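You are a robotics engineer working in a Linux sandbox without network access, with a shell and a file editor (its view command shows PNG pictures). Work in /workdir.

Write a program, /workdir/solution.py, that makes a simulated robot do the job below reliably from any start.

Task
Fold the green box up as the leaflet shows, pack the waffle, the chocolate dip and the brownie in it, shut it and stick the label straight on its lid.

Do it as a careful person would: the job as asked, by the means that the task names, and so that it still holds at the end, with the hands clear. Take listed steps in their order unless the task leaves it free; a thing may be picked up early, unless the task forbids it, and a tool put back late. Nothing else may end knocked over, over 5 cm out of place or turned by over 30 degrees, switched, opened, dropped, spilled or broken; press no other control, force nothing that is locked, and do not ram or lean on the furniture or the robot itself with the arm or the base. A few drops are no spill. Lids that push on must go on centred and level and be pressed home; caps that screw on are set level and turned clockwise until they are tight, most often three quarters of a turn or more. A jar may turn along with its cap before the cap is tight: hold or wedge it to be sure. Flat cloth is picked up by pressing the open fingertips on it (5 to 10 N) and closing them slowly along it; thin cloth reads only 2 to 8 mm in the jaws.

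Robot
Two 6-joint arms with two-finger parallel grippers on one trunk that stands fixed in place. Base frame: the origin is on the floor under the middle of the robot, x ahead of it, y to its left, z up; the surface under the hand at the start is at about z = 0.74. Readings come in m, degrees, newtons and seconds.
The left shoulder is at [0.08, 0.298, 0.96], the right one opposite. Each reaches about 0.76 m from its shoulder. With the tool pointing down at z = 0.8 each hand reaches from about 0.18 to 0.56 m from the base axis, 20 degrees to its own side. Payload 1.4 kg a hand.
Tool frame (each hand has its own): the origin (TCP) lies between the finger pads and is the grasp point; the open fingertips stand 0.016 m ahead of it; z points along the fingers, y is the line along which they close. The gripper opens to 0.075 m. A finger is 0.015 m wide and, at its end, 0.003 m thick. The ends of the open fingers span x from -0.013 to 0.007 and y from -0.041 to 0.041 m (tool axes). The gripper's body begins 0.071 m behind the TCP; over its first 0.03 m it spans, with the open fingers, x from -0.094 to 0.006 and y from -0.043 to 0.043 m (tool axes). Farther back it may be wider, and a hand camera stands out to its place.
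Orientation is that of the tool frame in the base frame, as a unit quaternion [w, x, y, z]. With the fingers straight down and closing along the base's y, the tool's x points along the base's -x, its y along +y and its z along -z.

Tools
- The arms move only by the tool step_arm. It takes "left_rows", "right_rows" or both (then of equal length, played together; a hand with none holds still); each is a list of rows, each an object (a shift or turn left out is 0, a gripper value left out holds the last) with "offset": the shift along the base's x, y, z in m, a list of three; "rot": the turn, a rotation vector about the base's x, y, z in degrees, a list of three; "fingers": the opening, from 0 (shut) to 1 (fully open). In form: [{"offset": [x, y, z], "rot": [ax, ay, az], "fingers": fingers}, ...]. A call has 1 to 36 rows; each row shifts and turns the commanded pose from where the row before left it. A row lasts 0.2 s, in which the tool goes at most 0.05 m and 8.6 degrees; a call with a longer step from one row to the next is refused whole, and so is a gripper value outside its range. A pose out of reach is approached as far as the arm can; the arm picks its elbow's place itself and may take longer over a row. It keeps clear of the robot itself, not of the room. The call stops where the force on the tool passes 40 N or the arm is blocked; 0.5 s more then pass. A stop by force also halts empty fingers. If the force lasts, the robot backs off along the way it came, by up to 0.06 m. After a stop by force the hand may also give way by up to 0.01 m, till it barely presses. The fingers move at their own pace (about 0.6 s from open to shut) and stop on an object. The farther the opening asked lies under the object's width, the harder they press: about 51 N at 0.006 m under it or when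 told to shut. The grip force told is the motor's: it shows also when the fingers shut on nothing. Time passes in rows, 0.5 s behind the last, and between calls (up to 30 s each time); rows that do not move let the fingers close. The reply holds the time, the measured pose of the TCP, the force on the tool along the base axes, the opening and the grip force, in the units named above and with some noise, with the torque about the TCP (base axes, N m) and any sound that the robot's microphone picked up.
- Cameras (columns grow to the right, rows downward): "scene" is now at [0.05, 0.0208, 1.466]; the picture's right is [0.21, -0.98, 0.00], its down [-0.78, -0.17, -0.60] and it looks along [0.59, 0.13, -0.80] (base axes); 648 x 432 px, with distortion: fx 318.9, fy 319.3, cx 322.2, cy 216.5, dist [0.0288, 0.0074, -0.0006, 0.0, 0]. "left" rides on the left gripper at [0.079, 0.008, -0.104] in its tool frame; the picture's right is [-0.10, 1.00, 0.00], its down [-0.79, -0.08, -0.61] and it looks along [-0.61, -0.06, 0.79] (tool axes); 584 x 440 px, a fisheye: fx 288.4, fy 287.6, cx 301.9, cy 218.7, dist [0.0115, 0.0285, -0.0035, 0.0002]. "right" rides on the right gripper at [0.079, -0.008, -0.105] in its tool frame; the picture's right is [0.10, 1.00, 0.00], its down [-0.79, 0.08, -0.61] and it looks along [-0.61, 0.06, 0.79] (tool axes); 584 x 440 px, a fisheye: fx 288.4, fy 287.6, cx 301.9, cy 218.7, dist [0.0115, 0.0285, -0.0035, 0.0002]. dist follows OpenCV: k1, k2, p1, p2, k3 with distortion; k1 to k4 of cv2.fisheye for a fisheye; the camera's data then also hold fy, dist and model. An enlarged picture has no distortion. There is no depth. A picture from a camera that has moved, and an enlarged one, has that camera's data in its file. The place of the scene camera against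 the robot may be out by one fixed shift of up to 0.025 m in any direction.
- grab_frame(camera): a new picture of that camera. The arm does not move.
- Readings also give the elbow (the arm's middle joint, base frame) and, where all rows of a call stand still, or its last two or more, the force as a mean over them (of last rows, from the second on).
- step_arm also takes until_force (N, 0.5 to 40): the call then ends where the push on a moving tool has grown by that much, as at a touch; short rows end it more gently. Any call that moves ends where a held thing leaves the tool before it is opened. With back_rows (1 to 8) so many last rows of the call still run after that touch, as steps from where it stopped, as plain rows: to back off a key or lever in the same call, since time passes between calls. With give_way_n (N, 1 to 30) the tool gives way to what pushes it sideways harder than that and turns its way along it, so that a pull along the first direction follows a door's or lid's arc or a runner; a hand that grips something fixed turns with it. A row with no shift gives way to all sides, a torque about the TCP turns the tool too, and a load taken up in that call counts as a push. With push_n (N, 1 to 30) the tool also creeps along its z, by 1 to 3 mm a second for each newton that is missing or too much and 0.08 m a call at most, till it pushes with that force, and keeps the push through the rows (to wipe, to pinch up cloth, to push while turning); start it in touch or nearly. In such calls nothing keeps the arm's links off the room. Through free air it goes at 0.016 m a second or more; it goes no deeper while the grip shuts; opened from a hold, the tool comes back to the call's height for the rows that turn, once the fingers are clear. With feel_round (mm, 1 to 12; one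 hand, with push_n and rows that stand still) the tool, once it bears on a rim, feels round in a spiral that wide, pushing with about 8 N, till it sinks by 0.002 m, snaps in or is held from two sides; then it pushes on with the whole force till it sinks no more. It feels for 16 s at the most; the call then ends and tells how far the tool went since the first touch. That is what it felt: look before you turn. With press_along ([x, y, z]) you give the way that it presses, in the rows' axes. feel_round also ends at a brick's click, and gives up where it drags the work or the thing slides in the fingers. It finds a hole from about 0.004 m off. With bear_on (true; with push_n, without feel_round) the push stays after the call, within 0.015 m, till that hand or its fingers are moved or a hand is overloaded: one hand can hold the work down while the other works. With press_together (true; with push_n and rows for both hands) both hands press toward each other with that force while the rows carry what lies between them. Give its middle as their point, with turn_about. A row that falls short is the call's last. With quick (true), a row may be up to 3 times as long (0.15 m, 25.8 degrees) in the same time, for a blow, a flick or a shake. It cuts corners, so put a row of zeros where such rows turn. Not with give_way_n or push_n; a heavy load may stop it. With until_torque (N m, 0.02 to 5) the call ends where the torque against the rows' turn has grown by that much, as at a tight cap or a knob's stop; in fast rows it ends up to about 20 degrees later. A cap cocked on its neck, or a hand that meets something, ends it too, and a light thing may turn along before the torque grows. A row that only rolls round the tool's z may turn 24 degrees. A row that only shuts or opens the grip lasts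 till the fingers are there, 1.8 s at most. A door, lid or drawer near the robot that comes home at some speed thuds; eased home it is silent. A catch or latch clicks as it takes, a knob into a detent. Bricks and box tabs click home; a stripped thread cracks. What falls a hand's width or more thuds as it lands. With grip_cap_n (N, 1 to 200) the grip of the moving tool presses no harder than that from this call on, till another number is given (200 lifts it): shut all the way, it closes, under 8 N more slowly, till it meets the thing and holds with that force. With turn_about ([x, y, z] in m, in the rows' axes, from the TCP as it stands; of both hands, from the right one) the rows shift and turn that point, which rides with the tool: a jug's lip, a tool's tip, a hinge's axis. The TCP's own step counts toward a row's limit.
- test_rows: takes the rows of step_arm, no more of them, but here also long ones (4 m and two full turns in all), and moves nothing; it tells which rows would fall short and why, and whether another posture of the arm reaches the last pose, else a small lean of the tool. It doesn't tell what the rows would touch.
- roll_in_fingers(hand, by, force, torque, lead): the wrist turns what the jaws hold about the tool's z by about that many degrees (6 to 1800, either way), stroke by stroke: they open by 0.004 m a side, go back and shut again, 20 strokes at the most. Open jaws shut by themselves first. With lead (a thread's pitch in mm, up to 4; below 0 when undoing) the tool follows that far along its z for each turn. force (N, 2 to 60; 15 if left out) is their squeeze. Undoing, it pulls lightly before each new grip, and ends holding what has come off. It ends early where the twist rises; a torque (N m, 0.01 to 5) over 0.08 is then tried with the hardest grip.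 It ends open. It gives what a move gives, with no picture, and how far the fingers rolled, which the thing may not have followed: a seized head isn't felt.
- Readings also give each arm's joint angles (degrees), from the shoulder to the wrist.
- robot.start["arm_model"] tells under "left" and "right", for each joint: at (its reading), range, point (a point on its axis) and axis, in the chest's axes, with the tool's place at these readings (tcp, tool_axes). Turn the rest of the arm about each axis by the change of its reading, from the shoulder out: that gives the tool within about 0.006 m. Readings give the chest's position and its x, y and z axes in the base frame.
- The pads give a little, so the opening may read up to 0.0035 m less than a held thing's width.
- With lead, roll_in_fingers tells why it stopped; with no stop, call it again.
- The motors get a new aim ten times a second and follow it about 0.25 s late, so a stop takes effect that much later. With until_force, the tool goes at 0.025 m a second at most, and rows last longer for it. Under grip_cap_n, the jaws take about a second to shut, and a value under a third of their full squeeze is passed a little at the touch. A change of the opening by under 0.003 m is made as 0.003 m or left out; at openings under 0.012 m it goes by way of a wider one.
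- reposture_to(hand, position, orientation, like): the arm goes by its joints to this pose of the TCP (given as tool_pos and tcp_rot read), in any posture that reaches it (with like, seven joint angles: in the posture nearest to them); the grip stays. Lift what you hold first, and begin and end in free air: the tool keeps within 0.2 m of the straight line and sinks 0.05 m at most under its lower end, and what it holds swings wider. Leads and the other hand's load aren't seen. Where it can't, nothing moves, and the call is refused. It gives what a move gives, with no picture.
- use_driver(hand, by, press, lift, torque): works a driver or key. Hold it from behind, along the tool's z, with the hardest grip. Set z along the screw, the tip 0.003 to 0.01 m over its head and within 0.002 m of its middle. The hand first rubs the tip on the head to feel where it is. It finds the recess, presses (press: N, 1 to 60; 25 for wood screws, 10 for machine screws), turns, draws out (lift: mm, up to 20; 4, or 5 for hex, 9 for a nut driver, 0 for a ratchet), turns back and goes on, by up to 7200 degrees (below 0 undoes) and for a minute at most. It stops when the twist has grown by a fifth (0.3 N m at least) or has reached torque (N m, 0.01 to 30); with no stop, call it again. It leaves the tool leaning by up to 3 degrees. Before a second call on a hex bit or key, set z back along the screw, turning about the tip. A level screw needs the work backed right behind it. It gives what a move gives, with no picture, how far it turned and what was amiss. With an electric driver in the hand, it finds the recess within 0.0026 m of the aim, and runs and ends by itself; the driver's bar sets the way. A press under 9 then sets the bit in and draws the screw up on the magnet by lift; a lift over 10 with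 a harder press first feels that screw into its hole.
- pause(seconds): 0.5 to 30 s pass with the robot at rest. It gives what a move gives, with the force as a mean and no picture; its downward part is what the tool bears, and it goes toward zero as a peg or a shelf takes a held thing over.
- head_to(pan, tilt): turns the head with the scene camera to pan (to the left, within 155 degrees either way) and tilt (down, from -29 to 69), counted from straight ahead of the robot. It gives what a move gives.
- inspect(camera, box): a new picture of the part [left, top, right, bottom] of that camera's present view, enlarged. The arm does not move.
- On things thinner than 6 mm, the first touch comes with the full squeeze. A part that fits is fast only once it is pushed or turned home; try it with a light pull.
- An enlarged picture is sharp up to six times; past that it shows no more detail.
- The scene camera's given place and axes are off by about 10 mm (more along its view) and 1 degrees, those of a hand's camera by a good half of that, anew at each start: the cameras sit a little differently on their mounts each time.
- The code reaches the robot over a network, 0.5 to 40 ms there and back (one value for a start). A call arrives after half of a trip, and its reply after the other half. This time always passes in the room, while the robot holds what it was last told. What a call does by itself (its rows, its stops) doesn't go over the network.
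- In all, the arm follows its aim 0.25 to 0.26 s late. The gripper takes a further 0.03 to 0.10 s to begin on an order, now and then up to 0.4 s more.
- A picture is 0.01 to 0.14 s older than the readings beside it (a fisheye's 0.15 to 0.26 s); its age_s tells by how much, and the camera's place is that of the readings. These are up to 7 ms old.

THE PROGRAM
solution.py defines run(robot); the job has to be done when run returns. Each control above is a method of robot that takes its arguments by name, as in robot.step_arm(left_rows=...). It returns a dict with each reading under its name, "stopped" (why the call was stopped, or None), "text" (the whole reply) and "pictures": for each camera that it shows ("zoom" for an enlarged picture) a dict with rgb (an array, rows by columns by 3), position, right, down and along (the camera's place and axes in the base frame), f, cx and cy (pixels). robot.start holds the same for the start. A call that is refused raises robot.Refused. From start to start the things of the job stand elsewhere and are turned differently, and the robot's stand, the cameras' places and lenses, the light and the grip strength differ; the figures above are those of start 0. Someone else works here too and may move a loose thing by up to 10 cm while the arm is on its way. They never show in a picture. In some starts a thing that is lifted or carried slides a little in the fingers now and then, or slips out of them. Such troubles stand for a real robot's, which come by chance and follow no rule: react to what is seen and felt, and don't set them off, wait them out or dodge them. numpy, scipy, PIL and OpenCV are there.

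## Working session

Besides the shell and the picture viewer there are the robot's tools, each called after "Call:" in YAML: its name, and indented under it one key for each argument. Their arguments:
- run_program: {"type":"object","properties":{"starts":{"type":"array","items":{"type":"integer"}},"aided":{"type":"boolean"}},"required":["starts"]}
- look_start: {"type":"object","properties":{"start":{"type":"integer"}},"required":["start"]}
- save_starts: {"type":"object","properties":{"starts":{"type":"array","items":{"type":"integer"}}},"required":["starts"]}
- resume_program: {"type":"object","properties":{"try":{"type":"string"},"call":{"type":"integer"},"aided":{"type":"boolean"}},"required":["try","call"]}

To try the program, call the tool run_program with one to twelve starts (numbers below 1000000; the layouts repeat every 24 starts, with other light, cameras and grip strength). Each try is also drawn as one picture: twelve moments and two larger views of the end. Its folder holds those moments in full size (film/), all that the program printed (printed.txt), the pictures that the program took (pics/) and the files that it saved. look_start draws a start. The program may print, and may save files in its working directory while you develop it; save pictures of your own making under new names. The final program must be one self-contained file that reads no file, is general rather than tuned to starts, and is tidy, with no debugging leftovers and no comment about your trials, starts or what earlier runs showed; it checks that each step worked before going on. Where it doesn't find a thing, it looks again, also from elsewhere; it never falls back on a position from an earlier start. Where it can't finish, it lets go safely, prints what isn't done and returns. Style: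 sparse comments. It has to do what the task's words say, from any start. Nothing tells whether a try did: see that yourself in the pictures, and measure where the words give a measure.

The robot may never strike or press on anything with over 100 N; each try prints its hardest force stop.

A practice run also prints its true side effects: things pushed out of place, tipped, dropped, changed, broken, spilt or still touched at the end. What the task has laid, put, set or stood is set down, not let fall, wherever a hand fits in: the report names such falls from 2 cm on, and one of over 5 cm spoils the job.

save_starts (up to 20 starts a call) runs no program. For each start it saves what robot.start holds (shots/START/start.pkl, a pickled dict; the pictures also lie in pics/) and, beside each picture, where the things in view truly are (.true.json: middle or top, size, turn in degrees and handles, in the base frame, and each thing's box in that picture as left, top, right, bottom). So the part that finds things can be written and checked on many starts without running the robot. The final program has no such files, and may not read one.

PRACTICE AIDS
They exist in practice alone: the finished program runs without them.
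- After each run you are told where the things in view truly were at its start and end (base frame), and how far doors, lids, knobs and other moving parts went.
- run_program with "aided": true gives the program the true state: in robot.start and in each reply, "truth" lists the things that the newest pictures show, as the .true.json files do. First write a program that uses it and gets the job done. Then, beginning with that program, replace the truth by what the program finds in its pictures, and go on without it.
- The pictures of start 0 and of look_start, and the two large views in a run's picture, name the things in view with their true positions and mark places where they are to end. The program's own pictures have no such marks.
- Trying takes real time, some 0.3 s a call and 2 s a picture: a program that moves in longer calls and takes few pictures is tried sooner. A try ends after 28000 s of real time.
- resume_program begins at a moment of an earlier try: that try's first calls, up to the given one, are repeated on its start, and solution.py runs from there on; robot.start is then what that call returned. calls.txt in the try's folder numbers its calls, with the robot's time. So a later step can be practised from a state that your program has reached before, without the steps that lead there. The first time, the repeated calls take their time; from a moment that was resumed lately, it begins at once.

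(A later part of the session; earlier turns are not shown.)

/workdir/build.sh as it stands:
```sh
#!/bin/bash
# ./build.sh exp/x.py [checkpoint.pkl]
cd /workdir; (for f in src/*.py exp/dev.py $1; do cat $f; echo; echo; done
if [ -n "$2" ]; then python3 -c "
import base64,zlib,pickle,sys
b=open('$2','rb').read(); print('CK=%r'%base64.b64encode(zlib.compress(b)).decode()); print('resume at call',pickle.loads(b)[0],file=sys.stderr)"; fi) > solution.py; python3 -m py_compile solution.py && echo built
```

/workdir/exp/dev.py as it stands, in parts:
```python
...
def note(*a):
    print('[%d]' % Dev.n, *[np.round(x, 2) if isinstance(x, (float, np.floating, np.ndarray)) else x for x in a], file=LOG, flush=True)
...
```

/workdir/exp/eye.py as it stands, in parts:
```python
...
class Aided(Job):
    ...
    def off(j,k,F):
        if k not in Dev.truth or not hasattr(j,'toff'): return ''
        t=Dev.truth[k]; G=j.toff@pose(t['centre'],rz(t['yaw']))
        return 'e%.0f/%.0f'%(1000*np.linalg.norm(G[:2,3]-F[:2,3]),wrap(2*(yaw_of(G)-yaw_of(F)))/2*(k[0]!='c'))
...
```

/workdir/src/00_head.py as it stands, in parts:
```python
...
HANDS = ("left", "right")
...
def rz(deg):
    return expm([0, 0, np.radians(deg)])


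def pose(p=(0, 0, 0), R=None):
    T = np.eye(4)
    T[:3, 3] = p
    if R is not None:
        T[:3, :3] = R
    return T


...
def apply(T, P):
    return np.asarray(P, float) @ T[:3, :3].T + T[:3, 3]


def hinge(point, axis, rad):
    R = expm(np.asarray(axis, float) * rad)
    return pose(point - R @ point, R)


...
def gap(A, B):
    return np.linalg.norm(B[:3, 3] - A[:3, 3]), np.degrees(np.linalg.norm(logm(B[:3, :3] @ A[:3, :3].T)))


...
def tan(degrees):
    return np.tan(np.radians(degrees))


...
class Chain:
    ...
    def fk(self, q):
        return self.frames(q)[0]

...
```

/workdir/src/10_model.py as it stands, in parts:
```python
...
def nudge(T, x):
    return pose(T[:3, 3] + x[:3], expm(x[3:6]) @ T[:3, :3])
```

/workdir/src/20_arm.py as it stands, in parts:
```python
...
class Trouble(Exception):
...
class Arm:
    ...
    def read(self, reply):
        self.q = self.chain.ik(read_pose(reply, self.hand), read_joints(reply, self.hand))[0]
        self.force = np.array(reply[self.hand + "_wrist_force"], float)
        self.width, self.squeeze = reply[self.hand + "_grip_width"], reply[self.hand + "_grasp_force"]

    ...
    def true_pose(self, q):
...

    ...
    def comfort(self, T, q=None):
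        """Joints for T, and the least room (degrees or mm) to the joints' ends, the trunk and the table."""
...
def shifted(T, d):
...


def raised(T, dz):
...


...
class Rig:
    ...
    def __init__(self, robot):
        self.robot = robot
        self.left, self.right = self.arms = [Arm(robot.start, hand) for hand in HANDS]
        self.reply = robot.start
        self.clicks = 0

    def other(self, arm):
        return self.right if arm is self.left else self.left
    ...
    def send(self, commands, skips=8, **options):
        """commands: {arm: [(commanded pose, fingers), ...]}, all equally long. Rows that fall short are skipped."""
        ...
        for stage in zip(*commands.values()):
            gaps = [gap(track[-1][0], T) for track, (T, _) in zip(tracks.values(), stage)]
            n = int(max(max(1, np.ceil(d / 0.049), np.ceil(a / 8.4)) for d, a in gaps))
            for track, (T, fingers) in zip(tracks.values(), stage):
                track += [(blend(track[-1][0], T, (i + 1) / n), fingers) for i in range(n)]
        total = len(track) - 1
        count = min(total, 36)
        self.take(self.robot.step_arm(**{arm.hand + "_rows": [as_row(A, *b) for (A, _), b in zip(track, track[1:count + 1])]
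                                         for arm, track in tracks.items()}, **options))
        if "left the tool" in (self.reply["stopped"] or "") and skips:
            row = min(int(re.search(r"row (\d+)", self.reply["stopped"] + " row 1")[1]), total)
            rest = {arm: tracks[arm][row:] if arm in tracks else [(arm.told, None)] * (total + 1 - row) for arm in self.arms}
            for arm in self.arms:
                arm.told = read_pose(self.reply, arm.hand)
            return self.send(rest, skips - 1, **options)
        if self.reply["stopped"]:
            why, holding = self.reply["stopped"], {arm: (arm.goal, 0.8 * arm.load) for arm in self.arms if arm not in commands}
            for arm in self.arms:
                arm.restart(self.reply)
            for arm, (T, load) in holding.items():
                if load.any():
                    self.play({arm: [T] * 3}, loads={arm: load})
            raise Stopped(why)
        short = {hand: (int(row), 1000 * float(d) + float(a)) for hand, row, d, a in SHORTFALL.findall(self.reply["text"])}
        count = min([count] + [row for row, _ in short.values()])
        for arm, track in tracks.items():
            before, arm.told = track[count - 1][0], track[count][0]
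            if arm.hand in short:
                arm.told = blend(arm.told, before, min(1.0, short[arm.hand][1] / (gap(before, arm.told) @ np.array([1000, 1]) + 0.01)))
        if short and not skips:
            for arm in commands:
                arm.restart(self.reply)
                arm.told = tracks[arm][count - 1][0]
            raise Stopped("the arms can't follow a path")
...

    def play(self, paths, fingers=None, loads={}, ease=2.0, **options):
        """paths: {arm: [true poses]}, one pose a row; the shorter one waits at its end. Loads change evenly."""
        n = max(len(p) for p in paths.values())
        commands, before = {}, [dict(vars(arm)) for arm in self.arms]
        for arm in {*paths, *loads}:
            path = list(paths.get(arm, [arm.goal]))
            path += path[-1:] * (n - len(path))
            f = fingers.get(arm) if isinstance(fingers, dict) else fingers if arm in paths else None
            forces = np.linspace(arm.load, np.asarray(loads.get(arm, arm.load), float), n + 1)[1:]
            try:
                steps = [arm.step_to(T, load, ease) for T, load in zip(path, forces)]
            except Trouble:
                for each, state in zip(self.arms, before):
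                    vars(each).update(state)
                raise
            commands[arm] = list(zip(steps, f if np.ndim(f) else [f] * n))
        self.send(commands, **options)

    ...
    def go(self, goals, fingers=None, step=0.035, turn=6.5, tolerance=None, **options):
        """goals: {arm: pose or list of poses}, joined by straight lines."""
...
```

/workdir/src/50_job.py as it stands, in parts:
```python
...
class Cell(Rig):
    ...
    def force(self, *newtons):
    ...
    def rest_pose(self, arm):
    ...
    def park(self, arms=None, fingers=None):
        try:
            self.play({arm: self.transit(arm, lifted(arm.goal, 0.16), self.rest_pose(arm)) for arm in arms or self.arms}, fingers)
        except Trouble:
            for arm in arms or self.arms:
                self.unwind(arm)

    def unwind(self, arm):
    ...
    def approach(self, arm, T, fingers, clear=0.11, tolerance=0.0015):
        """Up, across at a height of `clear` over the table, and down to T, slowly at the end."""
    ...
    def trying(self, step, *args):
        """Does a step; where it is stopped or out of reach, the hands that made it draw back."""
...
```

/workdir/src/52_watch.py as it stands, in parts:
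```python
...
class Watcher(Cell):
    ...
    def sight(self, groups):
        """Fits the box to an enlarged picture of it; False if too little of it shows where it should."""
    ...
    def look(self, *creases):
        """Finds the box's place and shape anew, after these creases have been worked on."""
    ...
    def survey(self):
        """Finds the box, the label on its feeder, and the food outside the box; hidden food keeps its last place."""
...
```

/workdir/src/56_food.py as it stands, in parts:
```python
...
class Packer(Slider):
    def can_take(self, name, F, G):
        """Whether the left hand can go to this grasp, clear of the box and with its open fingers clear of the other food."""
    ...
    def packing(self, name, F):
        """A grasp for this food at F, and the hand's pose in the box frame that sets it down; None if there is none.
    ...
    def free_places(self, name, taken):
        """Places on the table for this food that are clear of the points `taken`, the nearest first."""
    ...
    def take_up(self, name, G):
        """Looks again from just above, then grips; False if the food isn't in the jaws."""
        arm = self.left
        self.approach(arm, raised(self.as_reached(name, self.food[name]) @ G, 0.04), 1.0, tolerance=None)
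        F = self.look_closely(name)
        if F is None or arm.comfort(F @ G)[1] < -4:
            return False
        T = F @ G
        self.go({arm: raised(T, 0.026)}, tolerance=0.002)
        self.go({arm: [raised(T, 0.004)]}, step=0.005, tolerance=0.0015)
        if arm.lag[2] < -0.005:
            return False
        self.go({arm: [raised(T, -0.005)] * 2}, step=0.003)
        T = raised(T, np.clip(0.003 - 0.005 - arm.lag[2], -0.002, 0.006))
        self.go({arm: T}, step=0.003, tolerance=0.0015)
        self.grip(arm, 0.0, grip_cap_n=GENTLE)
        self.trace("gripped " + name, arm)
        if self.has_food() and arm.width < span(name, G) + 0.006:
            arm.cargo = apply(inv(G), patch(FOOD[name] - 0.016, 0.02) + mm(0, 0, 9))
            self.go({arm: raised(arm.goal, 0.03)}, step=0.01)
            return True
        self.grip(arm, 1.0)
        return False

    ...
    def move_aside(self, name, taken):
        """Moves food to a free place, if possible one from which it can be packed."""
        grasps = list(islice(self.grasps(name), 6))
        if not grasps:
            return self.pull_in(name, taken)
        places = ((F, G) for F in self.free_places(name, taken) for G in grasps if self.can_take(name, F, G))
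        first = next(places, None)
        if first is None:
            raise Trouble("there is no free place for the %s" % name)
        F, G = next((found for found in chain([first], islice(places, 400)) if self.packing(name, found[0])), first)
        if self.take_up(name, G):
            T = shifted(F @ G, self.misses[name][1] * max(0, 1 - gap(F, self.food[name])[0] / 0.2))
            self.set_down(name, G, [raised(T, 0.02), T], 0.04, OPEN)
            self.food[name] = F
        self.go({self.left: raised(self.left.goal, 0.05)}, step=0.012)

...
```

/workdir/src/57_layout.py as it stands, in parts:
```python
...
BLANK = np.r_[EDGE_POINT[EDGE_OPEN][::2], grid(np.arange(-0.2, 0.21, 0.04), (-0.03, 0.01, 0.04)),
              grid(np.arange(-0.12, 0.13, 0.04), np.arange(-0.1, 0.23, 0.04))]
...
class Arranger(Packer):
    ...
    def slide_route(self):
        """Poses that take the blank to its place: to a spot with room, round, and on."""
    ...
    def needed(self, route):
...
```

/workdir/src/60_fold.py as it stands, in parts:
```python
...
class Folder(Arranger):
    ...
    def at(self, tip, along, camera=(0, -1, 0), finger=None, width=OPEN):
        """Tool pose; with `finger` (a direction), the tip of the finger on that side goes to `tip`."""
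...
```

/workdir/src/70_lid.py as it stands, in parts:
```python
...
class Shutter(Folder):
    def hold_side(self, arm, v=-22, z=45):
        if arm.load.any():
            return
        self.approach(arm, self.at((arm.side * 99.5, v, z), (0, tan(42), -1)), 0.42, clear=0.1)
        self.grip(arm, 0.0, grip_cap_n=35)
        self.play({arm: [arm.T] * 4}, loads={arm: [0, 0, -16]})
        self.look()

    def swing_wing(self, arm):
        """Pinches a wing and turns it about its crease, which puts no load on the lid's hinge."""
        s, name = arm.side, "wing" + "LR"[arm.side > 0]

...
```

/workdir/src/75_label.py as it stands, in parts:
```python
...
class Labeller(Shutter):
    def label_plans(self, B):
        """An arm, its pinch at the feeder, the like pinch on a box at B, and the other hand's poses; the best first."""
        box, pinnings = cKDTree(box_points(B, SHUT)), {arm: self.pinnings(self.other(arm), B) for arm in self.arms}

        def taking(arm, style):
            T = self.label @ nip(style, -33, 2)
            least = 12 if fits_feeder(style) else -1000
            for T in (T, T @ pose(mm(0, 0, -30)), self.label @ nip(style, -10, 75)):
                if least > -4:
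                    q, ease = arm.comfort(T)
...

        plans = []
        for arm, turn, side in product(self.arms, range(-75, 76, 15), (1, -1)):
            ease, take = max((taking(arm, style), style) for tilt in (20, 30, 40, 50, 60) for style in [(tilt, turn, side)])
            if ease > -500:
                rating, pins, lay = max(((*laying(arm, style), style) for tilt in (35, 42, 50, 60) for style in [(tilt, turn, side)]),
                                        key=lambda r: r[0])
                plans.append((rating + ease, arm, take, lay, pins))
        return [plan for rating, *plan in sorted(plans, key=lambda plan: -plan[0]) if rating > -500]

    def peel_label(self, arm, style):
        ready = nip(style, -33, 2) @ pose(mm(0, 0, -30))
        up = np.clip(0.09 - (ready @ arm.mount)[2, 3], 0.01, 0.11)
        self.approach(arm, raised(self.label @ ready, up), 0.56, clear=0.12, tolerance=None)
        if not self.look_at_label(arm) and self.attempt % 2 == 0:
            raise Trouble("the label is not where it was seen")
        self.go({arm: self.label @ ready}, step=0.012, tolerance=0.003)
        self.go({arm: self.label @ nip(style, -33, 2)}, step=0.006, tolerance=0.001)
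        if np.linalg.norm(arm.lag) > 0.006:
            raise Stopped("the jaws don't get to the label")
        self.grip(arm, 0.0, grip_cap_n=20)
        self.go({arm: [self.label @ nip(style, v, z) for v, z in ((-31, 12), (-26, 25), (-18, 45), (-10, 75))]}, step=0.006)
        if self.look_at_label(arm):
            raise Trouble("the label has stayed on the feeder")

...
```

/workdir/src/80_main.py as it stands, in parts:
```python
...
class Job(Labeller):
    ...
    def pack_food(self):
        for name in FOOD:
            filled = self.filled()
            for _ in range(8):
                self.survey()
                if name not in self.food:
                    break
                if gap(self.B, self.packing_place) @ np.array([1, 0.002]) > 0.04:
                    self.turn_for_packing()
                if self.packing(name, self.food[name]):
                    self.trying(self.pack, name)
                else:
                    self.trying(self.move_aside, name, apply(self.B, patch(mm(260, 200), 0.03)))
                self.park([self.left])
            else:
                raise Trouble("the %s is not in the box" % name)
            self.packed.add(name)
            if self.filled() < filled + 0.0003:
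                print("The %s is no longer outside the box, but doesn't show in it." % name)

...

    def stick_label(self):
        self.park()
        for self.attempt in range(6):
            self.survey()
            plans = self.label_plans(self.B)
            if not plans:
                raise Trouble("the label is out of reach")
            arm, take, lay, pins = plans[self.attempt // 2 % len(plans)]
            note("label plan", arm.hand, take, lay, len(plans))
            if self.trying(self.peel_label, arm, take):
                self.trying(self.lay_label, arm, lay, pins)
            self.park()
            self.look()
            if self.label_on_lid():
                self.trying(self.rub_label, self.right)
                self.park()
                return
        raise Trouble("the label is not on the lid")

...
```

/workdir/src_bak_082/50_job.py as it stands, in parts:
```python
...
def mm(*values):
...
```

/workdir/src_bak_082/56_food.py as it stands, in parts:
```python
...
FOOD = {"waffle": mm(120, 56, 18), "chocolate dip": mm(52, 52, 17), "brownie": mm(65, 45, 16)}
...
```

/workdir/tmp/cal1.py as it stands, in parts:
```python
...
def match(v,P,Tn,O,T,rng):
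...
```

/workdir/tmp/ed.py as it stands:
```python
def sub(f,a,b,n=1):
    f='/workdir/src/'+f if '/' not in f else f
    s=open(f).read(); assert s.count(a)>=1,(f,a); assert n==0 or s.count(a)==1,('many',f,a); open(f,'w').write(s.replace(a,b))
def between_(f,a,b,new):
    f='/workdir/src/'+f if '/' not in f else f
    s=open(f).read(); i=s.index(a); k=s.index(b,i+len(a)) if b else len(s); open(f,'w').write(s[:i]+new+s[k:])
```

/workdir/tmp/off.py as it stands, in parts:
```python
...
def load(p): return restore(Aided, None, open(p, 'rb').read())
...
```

```bash
cd /workdir && python3 - <<'E'
exec(open('/workdir/tmp/ed.py').read())
f='src/75_label.py'
sub(f,'''        return [plan for rating, *plan in sorted(plans, key=lambda plan: -plan[0]) if rating > -500]
''','''        return [plan for plan in sorted(plans, key=lambda plan: -plan[0]) if plan[0] > -500]
''')
sub(f,'"""An arm, its pinch at the feeder, the like pinch on a box at B, and the other hand\'s poses; the best first."""','"""A rating, an arm, its pinch at the feeder, the like pinch on a box at B, and the other hand\'s poses; the best first."""')
E
cat > tmp/laball.py <<'E'
exec(open('/workdir/tmp/off.py').read())
import time
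done=set()
for d in sorted(glob.glob('runs/08[3-6]_*'))[::-1]:
    k=int(d.split('start')[1])%24
    if k in done or not os.path.exists(d+'/ck_choose_place.pkl'): continue
    done.add(k); j=load(d+'/ck_choose_place.pkl'); P=j.last_place
    t0=time.process_time()
    r=[j.label_plans(shifted(P,[dx,0,0])@pose(R=rz(t))) for dx,t in (((0.008,-6),(0.02,6),(0.032,18),(0.02,-18)) if k in (8,11,3,21,23) else ((0.008,-6),))]
    print(k,['%.0f %s%s%s'%(p[0][0],p[0][1].hand[0],p[0][2],p[0][3][0]) if p else '-' for p in r],'%.1fs'%((time.process_time()-t0)/len(r)),flush=True)
E
OMP_NUM_THREADS=1 timeout 550 python3 tmp/laball.py
```

```text
15 ['1 l(40, -75, 1)42'] 5.2s
14 ['3 l(40, -75, 1)42'] 5.3s
13 ['7 l(30, -30, 1)50'] 4.8s
12 ['13 r(40, -15, -1)35'] 5.7s
11 ['-', '8 r(40, 15, 1)42', '12 r(40, 0, 1)42', '-'] 5.1s
10 ['3 l(40, -75, 1)42'] 4.3s
9 ['13 r(40, -15, -1)35'] 5.1s
8 ['-8 r(40, 30, 1)35', '6 r(40, 15, 1)42', '12 r(40, 0, 1)42', '-'] 4.5s
7 ['13 r(40, -15, -1)35'] 4.3s
6 ['-8 l(60, -15, 1)35'] 3.3s
5 ['13 l(40, -15, 1)35'] 4.6s
4 ['9 r(50, -15, -1)35'] 5.0s
3 ['-8 l(60, -60, 1)42', '-7 l(60, -60, 1)42', '-3 l(60, -60, 1)42', '1 l(60, -60, 1)42'] 4.2s
2 ['5 r(60, -15, -1)35'] 5.1s
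1 ['13 l(30, -15, 1)35'] 4.5s
0 ['7 l(40, -30, 1)42'] 4.6s
23 ['1 r(40, 45, 1)42', '9 r(40, 45, 1)42', '13 r(40, 45, 1)35', '6 l(50, -60, 1)42'] 4.3s
22 ['0 r(40, 45, 1)42'] 4.0s
21 ['13 r(40, -15, -1)35', '13 r(40, -30, -1)35', '13 r(40, -30, -1)35', '13 r(30, 0, -1)35'] 5.5s
20 ['9 r(50, -15, -1)35'] 5.3s
19 ['9 r(50, -15, -1)35'] 5.4s
18 ['13 r(40, -15, -1)35'] 5.5s
17 ['13 r(40, -15, -1)35'] 5.3s
16 ['-0 r(60, -15, -1)35'] 3.9s
```

```bash
cd /workdir && python3 tmp/mv.py 086_start85 684 700 | cut -c1-150; python3 tmp/mv.py 086_start85 566 586 | cut -c1-150; grep -a "TEXT\|STOPPED" runs/086_start85/log.txt | cut -c1-100 | head -8
```

```text
685 l tips [-224.7  270.2   33. ] [-257.   202.7   32.7] lag [ 3.7  2.5 -1.4] F [ 0. -0.  1.] q [ -4  76  25  76 105  85]  oF2
686 l tips [-224.3  264.5   17.1] [-257.4  197.5   18.5] lag [ 3.6  7.9 13.6] F [-2. -6.  1.] q [ -4  76  27  75 105  85]  oF1
687 l tips [-222.6  265.6   25.7] [-255.7  198.5   26.9] lag [1.9 6.9 5.1] F [-1. -3.  1.] q [ -4  77  24  78 105  85]  oF1
688 l tips [-224.3  264.4   23.4] [-257.4  197.3   25.2] lag [3.6 8.  7.1] F [0. 1. 0.] q [ -4  78  23  78 105  85]  oF1
689 l tips [-224.4  264.3   23.4] [-257.4  197.2   25.2] lag [3.7 8.1 7.1] F [-0.  2.  1.] q [ -4  77  24  78 105  85]  oF1
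690 l tips [-224.1  264.5   10.1] [-257.2  197.7   11.4] lag [ 3.5  7.9 -1.4] F [1. 5. 4.] q [ -4  76  29  73 105  85]  oF1
691 l tips [-223.   269.1   12.6] [-256.1  202.    12.4] lag [ 2.5  3.4 -3.1] F [-1. -6.  2.] q [ -4  76  29  72 105  85]  oF1
692 l tips [-222.6  271.4   12.3] [-255.2  204.2   11.9] lag [ 1.8  1.2 -2.7] F [-1. -2.  1.] q [ -4  77  27  73 105  85]  oF1
693 l tips [-222.2  271.2   12.3] [-254.7  203.8   11.9] lag [ 1.4  1.5 -2.7] F [-3. -4.  2.] q [ -4  77  27  73 105  86]  oF1
694 l tips [-222.2  271.    12.4] [-254.7  203.6   12. ] lag [ 1.4  1.8 -2.8] F [-2. -3.  1.] q [ -4  77  27  73 105  86]  oF1
695 l tips [-222.3  271.2    8.9] [-254.5  204.     8.4] lag [ 1.4  1.5 -8.3] F [-2. -0.  8.] q [ -4  77  28  72 105  86]  oF0
696 l tips [-221.4  272.3   11.4] [-253.8  204.9   10.6] lag [0.5 0.4 0.4] F [-1. -1.  1.] q [ -4  77  27  73 105  86]  oF1
697 l tips [-224.9  264.2   12.1] [-251.5  208.6   11.9] lag [ 1.1  2.6 -0.6] F [0. 2. 0.] q [ -4  77  28  73 105  86]  oF0
698 l tips [-223.9  265.8   18.6] [-249.4  212.8   17.5] lag [-0.4 -0.3 -6.7] F [-0. -1.  1.] q [ -4  76  27  73 105  86]  oF1
699 l tips [-224.5  264.5   18.6] [-248.6  214.3   17.7] lag [-0.6 -0.4 -6.8] F [-0. -0.  1.] q [ -4  76  27  73 105  86]  oF0
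700 l tips [-220.2  273.1   18.7] [-252.7  205.7   17.4] lag [-0.6 -0.3 -6.7] F [0. 1. 1.] q [ -4  76  27  73 105  86]  oF1
567 l tips [-213.6  261.4   36.6] [-248.3  194.9   36.4] lag [ 0.7  9.3 -4.6] F [1. 3. 0.] q [ -2  72  33  73 108  86]  oF1
568 l tips [-212.3  268.7   40.6] [-247.2  202.3   38.9] lag [-0.5  1.9 -7.9] F [-1. -4.  1.] q [ -2  73  30  73 108  85]  oF1
569 l tips [-214.9  262.8   31.9] [-250.2  196.6   32.3] lag [ 2.3  7.7 -0.2] F [0. 0. 0.] q [ -2  73  31  73 108  85]  oF1
570 l tips [-218.9  262.8   28. ] [-252.8  195.9   29. ] lag [5.5 8.1 3.4] F [-2. -6.  0.] q [ -2  74  29  75 109  86]  oF0
571 l tips [-221.9  258.    16.5] [-255.3  190.9   19.2] lag [ 8.3 13.  14. ] F [1. 2. 1.] q [ -2  75  31  74 109  87]  oF1
572 l tips [-219.3  265.7   11.5] [-252.7  198.5   11.3] lag [ 5.9  5.5 -1.5] F [2. 3. 8.] q [ -2  74  35  69 109  87]  oF2
573 l tips [-217.8  266.6   12.1] [-252.   199.8   11.6] lag [ 4.8  4.3 -2. ] F [1. 3. 4.] q [ -2  74  34  69 109  86]  oF1
574 l tips [-217.1  265.8   12.7] [-251.4  199.1   12.2] lag [ 4.1  5.1 -2.5] F [-3. -6.  2.] q [ -2  73  35  69 109  86]  oF0
575 l tips [-213.8  265.7   13.3] [-248.2  199.    12.9] lag [ 0.8  5.2 -3.2] F [-2. -5.  3.] q [ -2  74  33  70 108  86]  oF1
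576 l tips [-213.2  265.7   13.3] [-247.8  199.1   12.8] lag [ 0.3  5.2 -3.2] F [-3. -4.  2.] q [ -2  74  33  70 108  86]  oF1
577 l tips [-213.1  266.4    9.9] [-247.7  199.9    9. ] lag [ 0.3  4.4 -8.5] F [0. 1. 7.] q [ -2  74  34  68 108  86]  oF1
578 l tips [-213.7  264.3   15.3] [-248.3  197.8   14.8] lag [ 0.8  6.5 -3.2] F [-1. -2. -1.] q [ -2  73  35  69 108  86]  oF0
579 l tips [-213.9  264.4   16.2] [-248.6  197.9   15.9] lag [ 1.1  6.4 -4.2] F [0. 1. 0.] q [ -2  73  34  70 108  85]  oF1
580 l tips [-214.5  264.3   13.2] [-249.   197.7   13.4] lag [ 1.6  6.5 -1.4] F [-3. -7.  1.] q [ -2  74  32  71 108  86]  oF1
581 l tips [-214.5  264.2   12.9] [-249.1  197.6   13.1] lag [ 1.6  6.6 -1.1] F [-3. -6.  1.] q [ -2  74  33  70 108  86]  oF0
582 l tips [-214.5  264.3   12.9] [-249.   197.7   13.1] lag [ 1.6  6.5 -1.1] F [-2. -5.  1.] q [ -2  74  33  71 108  86]  oF1
583 l tips [-217.3  259.6   13. ] [-245.9  204.6   13. ] lag [ 1.4  5.4 -1.1] F [-2. -7.  3.] q [ -2  75  32  71 108  86]  oF1
584 l tips [-217.4  258.7   13.5] [-244.6  206.6   13.4] lag [ 0.8  4.9 -1.6] F [ 0. -0.  1.] q [ -2  75  31  71 108  86]  oF0
585 l tips [-218.6  257.7   11.4] [-244.4  208.    11.4] lag [1.3 4.7 0.5] F [2. 4. 4.] q [ -2  75  31  71 108  85]  oF1
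586 l tips [-212.7  265.6   12.9] [-247.3  199.3   12.6] lag [-0.1  5.1 -0.9] F [-0. -1.  2.] q [ -2  75  32  71 108  86]  oF1
[118] STOPPED stopped in row 5 (left hand): the held thing left the tool; the commanded pose is now 
[189] STOPPED stopped in row 2 (left hand): the held thing left the tool; the commanded pose is now 
[390] TEXT right r10 meet the other arm; 0.003 m and 3.0
[391] STOPPED stopped in row 1 (right hand): the held thing left the tool; the commanded pose is now
[392] TEXT left r2 meet the other arm; 0.021 m and 4.0
[393] TEXT left r1 meet the other arm; 0.025 m and 5.0
[401] TEXT heard: click, click
[436] TEXT heard: click, click
```

```bash
cd /workdir && python3 - <<'E'
exec(open('/workdir/tmp/ed.py').read())
f='src/56_food.py'
sub(f,"""        F, G = next((found for found in chain([first], islice(places, 400)) if self.packing(name, found[0])), first)
""","""        places = [first, *islice(places, 400)]
        F, G = next((found for errors in ((0.018, -0.012), (0,)) for found in places
                     if all(self.packing(name, shifted(found[0], [dx, 0, 0])) for dx in errors)), first)
""")
sub(f,"        self.go({arm: T}, step=0.003, tolerance=0.0015)\n        self.grip","        self.go({arm: T}, step=0.003, tolerance=0.0025)\n        self.grip")
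f='src/80_main.py'
sub(f,"""            for _ in range(8):
                self.survey()
                if name not in self.food:
                    break
                if gap""","""            for tries in count():
                self.survey()
                if name not in self.food:
                    break
                if tries == 10:
                    raise Trouble("the %s is not in the box" % name)
                if gap""")
sub(f,"""                self.park([self.left])
            else:
                raise Trouble("the %s is not in the box" % name)
""","""                self.park([self.left])
""")
between_(f,"    def stick_label(self):","            if self.trying(self.peel_label","""    def plans_for_label(self):
        \"\"\"Turns the shut box a little first if one pinch can't well serve both at the feeder and on its lid.\"\"\"
        def rating(B):
            return max((plan[0] for plan in self.label_plans(B)), default=-500)

        for _ in range(2):
            self.survey()
            now = rating(self.B)
            if now > -5:
                break
            then, arm = max(((rating(self.B @ pose(mm(0, 12, 0), rz(12 * arm.side))), arm) for arm in self.arms), key=lambda r: r[0])
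            if then < now + 10:
                break
            self.trying(self.nudge, arm)
            self.park()
            self.look()
        return self.label_plans(self.B)

    def stick_label(self):
        self.park()
        for self.attempt in range(6):
            plans = self.plans_for_label()
            if not plans:
                raise Trouble("the label is out of reach")
            _, arm, take, lay, pins = plans[self.attempt // 2 % len(plans)]
            note("label plan", arm.hand, take, lay, len(plans))
""")
f='src/75_label.py'
sub(f,"    def peel_label(self, arm, style):","""    def nudge(self, arm):
        \"\"\"Turns the shut box by some 12 degrees, with a push on this arm's end of its front wall.\"\"\"
        def tip(v):
            return self.at((arm.side * 80, v, 32), (-arm.side * 0.2, tan(25), -1), (arm.side, 0, 0))

        self.approach(arm, tip(-84), 0.0, tolerance=0.003)
        self.go({arm: tip(-36)}, step=0.005, loads={arm: self.force(0, 1.5, 0)})
        self.go({arm: [tip(-60), raised(tip(-70), 0.07)]}, step=0.012, loads={arm: np.zeros(3)})

    def peel_label(self, arm, style):""")
f='src/70_lid.py'
sub(f,"""        self.play({arm: [arm.T] * 4}, loads={arm: [0, 0, -16]})
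        self.look()
""","""        self.play({arm: [arm.T] * 4}, loads={arm: [0, 0, -16]})
        if not self.sight([]):
            # Jaws that stand askew lift the box's other side.
            self.go({arm: [hinge(apply(self.B, mm(arm.side * 103, 0, 0)), self.B[:3, 1], np.radians(-5 * arm.side)) @ arm.goal] * 3})
            self.look()
""")
f='src/20_arm.py'
sub(f,"        self.clicks = 0\n","        self.clicks = 0\n        self.adrift = set()\n")
sub(f,"""                                         for arm, track in tracks.items()}, **options))
""","""                                         for arm, track in tracks.items()}, **options))
        if self.reply["stopped"]:
            self.adrift |= {*HANDS}
""")
sub(f,"""        count = min([count] + [row for row, _ in short.values()])
""","""        self.adrift |= {*short}
        count = min([count] + [row for row, _ in short.values()])
""")
sub(f,"    def play(self, paths,","""    def find_aim(self, arm):
        \"\"\"After a stop the robot's aim is not quite known; it lies midway between where free swings from either side end.\"\"\"
        ends = []
        self.adrift.discard(arm.hand)
        for way in (0.05, -0.05):
            self.send({arm: [(arm.chain.fk(arm.aim + way * k), None) for k in (1, 1, 0, 0)]})
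            ends.append(arm.q)
        note("aim", arm.hand, 1000 * (arm.chain.fk(np.mean(ends, 0))[:3, 3] - arm.told[:3, 3]), gap(arm.chain.fk(np.mean(ends, 0)), arm.told)[1])
        arm.told, arm.way, arm.trim = arm.chain.fk(np.mean(ends, 0)), np.ones(6), np.zeros(6)

    def play(self, paths,""")
f='src/50_job.py'
sub(f,"""for arm in arms or self.arms}, fingers)
        except""","""for arm in arms or self.arms}, fingers)
            for arm in arms or self.arms:
                if arm.hand in self.adrift:
                    self.find_aim(arm)
        except""")
E
grep -n "^from\|^import" src/00_head.py; grep -n "chain(\|count" src/*.py | grep -v "^src/20_arm" | head; sed -n 1,200p exp/eye.py | grep -n "def \|adrift" 
```

```text
1:import re
2:from contextlib import suppress
3:from itertools import chain, islice, product
5:import numpy as np
6:import cv2
7:from scipy.ndimage import map_coordinates
8:from scipy.optimize import least_squares, minimize
9:from scipy.spatial import cKDTree
10:from scipy.spatial.transform import Rotation
src/30_calib.py:84:        count, labels, stats, _ = cv2.connectedComponentsWithStats(dark)
src/30_calib.py:85:        if count < 2:
src/55_slide.py:44:        count = len(paths[self.left])
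src/55_slide.py:45:        for k in [*range(1, count, 6), *[count - 1] * 3]:
src/55_slide.py:52:            if worst > 0.042 or k + 6 >= count and worst < 0.003:
src/60_fold.py:83:        Places are counted outward and up from the crease. At first only friction lifts the edge."""
src/80_main.py:99:            for tries in count():
3:def things_line():
5:def record(j,view,tag,**more):
9:def mmxy(F): return np.round(F[:2,3]*1000).astype(int).tolist()
11:    def trace(j,tag='',arm=None):
13:    def trace_route(j,arm,n,spare,rooms):
15:    def mark(j,name): ckpt(j,name)
16:    def trace_sight(j,view,groups,B,A,there,missing):
26:    def off(j,k,F):
30:    def trace_survey(j,view,label):
33:    def trace_close(j,view,name,step,F):
36:    def trace_top(j,view,x):
38:def experiment(j):
```

```bash
cd /workdir && python3 - <<'E'
exec(open('/workdir/tmp/ed.py').read())
sub('src/80_main.py',"for tries in count():","for tries in range(11):")
sub('src/00_head.py',"import chain, islice, product","import islice, product")
f='src/56_food.py'
between_(f,"        places = ((F, G) for F in self.free_places","        if self.take_up(name, G):\n            T = shifted(F @ G","""        places = list(islice(((F, G) for F in self.free_places(name, taken) for G in islice((G for G in grasps if self.can_take(name, F, G)), 1)), 150))
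        if not places:
            raise Trouble("there is no free place for the %s" % name)
        F, G = next((found for errors in ((0.018, -0.012), (0,)) for found in places
                     if all(self.packing(name, shifted(found[0], [dx, 0, 0])) for dx in errors)), places[0])
""")
E
sed -n '/def move_aside/,/^$/p' src/56_food.py; cat exp/eye.py | sed -n 38,70p; cat > tmp/t1.py <<'E'
exec(open('/workdir/tmp/off.py').read())
import time
j=load('runs/086_start85/ck_turn_for_packing.pkl')
for arm in j.arms:
    q=arm.comfort(j.rest_pose(arm)); print(q[1],[round(arm.comfort(arm.true_pose(q[0]+w))[1]) for w in (0.05,-0.05)])
j=load('runs/086_start83/ck_end.pkl')
for arm in j.arms:
    print([round(arm.comfort(j.at((arm.side * 80, v, 32), (-arm.side * 0.2, tan(25), -1), (arm.side, 0, 0)))[1]) for v in (-84,-36)])
for s in (85,81,86,79,83):
  j=load('runs/086_start%d/ck_choose_place.pkl'%s)
  taken=np.r_[j.needed(j.slide_route()),apply(j.B,BLANK)]
  for name in FOOD:
    t0=time.process_time()
    def take_up(n,G): return False
    j.take_up=take_up; j.go=lambda *a,**k:None; j.pull_in=lambda *a:print('pull')
    src=open('src/56_food.py').read()
    grasps=list(islice(j.grasps(name),6))
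    if not grasps: continue
    places=list(islice(((F,G) for F in j.free_places(name,taken) for G in islice((G for G in grasps if j.can_take(name,F,G)),1)),150))
    r=next(((errors,k,found[0]) for errors in ((0.018,-0.012),(0,)) for k,found in enumerate(places) if all(j.packing(name,shifted(found[0],[dx,0,0])) for dx in errors)),None)
    print(s,name,len(places),np.round(j.food[name][:2,3]*1000),r and (r[0],r[1],np.round(r[2][:2,3]*1000)),'%.0fs'%(time.process_time()-t0))
E
OMP_NUM_THREADS=1 timeout 550 python3 tmp/t1.py
```

```text
    def move_aside(self, name, taken):
        """Moves food to a free place, if possible one from which it can be packed."""
        grasps = list(islice(self.grasps(name), 6))
        if not grasps:
            return self.pull_in(name, taken)
        places = list(islice(((F, G) for F in self.free_places(name, taken) for G in islice((G for G in grasps if self.can_take(name, F, G)), 1)), 150))
        if not places:
            raise Trouble("there is no free place for the %s" % name)
        F, G = next((found for errors in ((0.018, -0.012), (0,)) for found in places
                     if all(self.packing(name, shifted(found[0], [dx, 0, 0])) for dx in errors)), places[0])
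        if self.take_up(name, G):
            T = shifted(F @ G, self.misses[name][1] * max(0, 1 - gap(F, self.food[name])[0] / 0.2))
            self.set_down(name, G, [raised(T, 0.02), T], 0.04, OPEN)
            self.food[name] = F
        self.go({self.left: raised(self.left.goal, 0.05)}, step=0.012)

def experiment(j):
    j.attempt=0
    try:
        for name in STEPS[STEPS.index(globals().get('FROM','get_bearings')):STEPS.index(globals().get('TO','stick_label'))+1]:
            note('==',name,'cpu %.0f'%time.process_time()); getattr(j,name)(); ckpt(j,name)
        note('DONE')
    except Trouble as e: note('TROUBLE',e,re.findall(r', in (\w+)',traceback.format_exc())); j.give_up()
    if j.B is not None: snap(j,'end',TALL,arms=[]); note('things',things_line())
10.50955018571116 [8, 13]
8.508587360363782 [6, 11]
[20, 30]
[29, 37]
85 waffle 150 [535. 401.] ((0.018, -0.012), 0, array([511., 430.])) 2s
85 chocolate dip 150 [407. 319.] ((0.018, -0.012), 0, array([411., 390.])) 1s
85 brownie 150 [731. 358.] ((0.018, -0.012), 1, array([431., 410.])) 2s
81 waffle 96 [602. 255.] ((0.018, -0.012), 0, array([403., 450.])) 5s
81 chocolate dip 150 [496. 402.] ((0.018, -0.012), 0, array([483., 410.])) 1s
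81 brownie 150 [372. 325.] ((0.018, -0.012), 0, array([403., 370.])) 1s
86 waffle 150 [547. 275.] ((0.018, -0.012), 0, array([484., 470.])) 4s
86 chocolate dip 150 [496. 380.] ((0.018, -0.012), 0, array([484., 370.])) 5s
86 brownie 150 [390. 408.] ((0.018, -0.012), 0, array([404., 410.])) 1s
79 chocolate dip 150 [421. 481.] ((0.018, -0.012), 0, array([417., 490.])) 1s
79 brownie 150 [573. 406.] ((0.018, -0.012), 6, array([577., 410.])) 8s
83 waffle 150 [576. 382.] ((0.018, -0.012), 0, array([566., 390.])) 4s
83 chocolate dip 150 [407. 352.] ((0.018, -0.012), 0, array([406., 370.])) 1s
83 brownie 150 [287. 271.] ((0.018, -0.012), 0, array([306., 310.])) 1s
```

```bash
cd /workdir && cat > final.sh <<'E'
#!/bin/bash
# final.sh [out] : the program without any logging
cd /workdir; python3 - "${1:-solution.py}" <<'P'
import glob,re,sys
text='\n\n\n'.join(open(f).read().strip('\n') for f in sorted(glob.glob('src/*.py')))+'\n'
out=[l for l in text.split('\n') if not re.match(r'\s*(if [^:]*: )?(self\.trace\w*\(|self\.mark\(|note\()',l)]
open(sys.argv[1],'w').write('\n'.join(out))
P
python3 -m py_compile ${1:-solution.py} && python3 tmp/chk.py ${1:-solution.py} x
E
chmod +x final.sh; ./final.sh tmp/final.py; grep -n "trace\|note(\|mark(" tmp/final.py; wc tmp/final.py; ./build.sh exp/eye.py
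```

```text
unused ['face_samples', 'run'] ['about', 'arc', 'beside', 'clasp', 'difference', 'drawn', 'find', 'jaws', 'laying', 'leaning', 'outside', 'pinch', 'press', 'push', 'rating', 'rect', 'residuals', 'spare', 'squeeze', 'step', 'taking', 'tip', 'touch', 'under', 'unpack']
  2605  16238 129600 tmp/final.py
built
```

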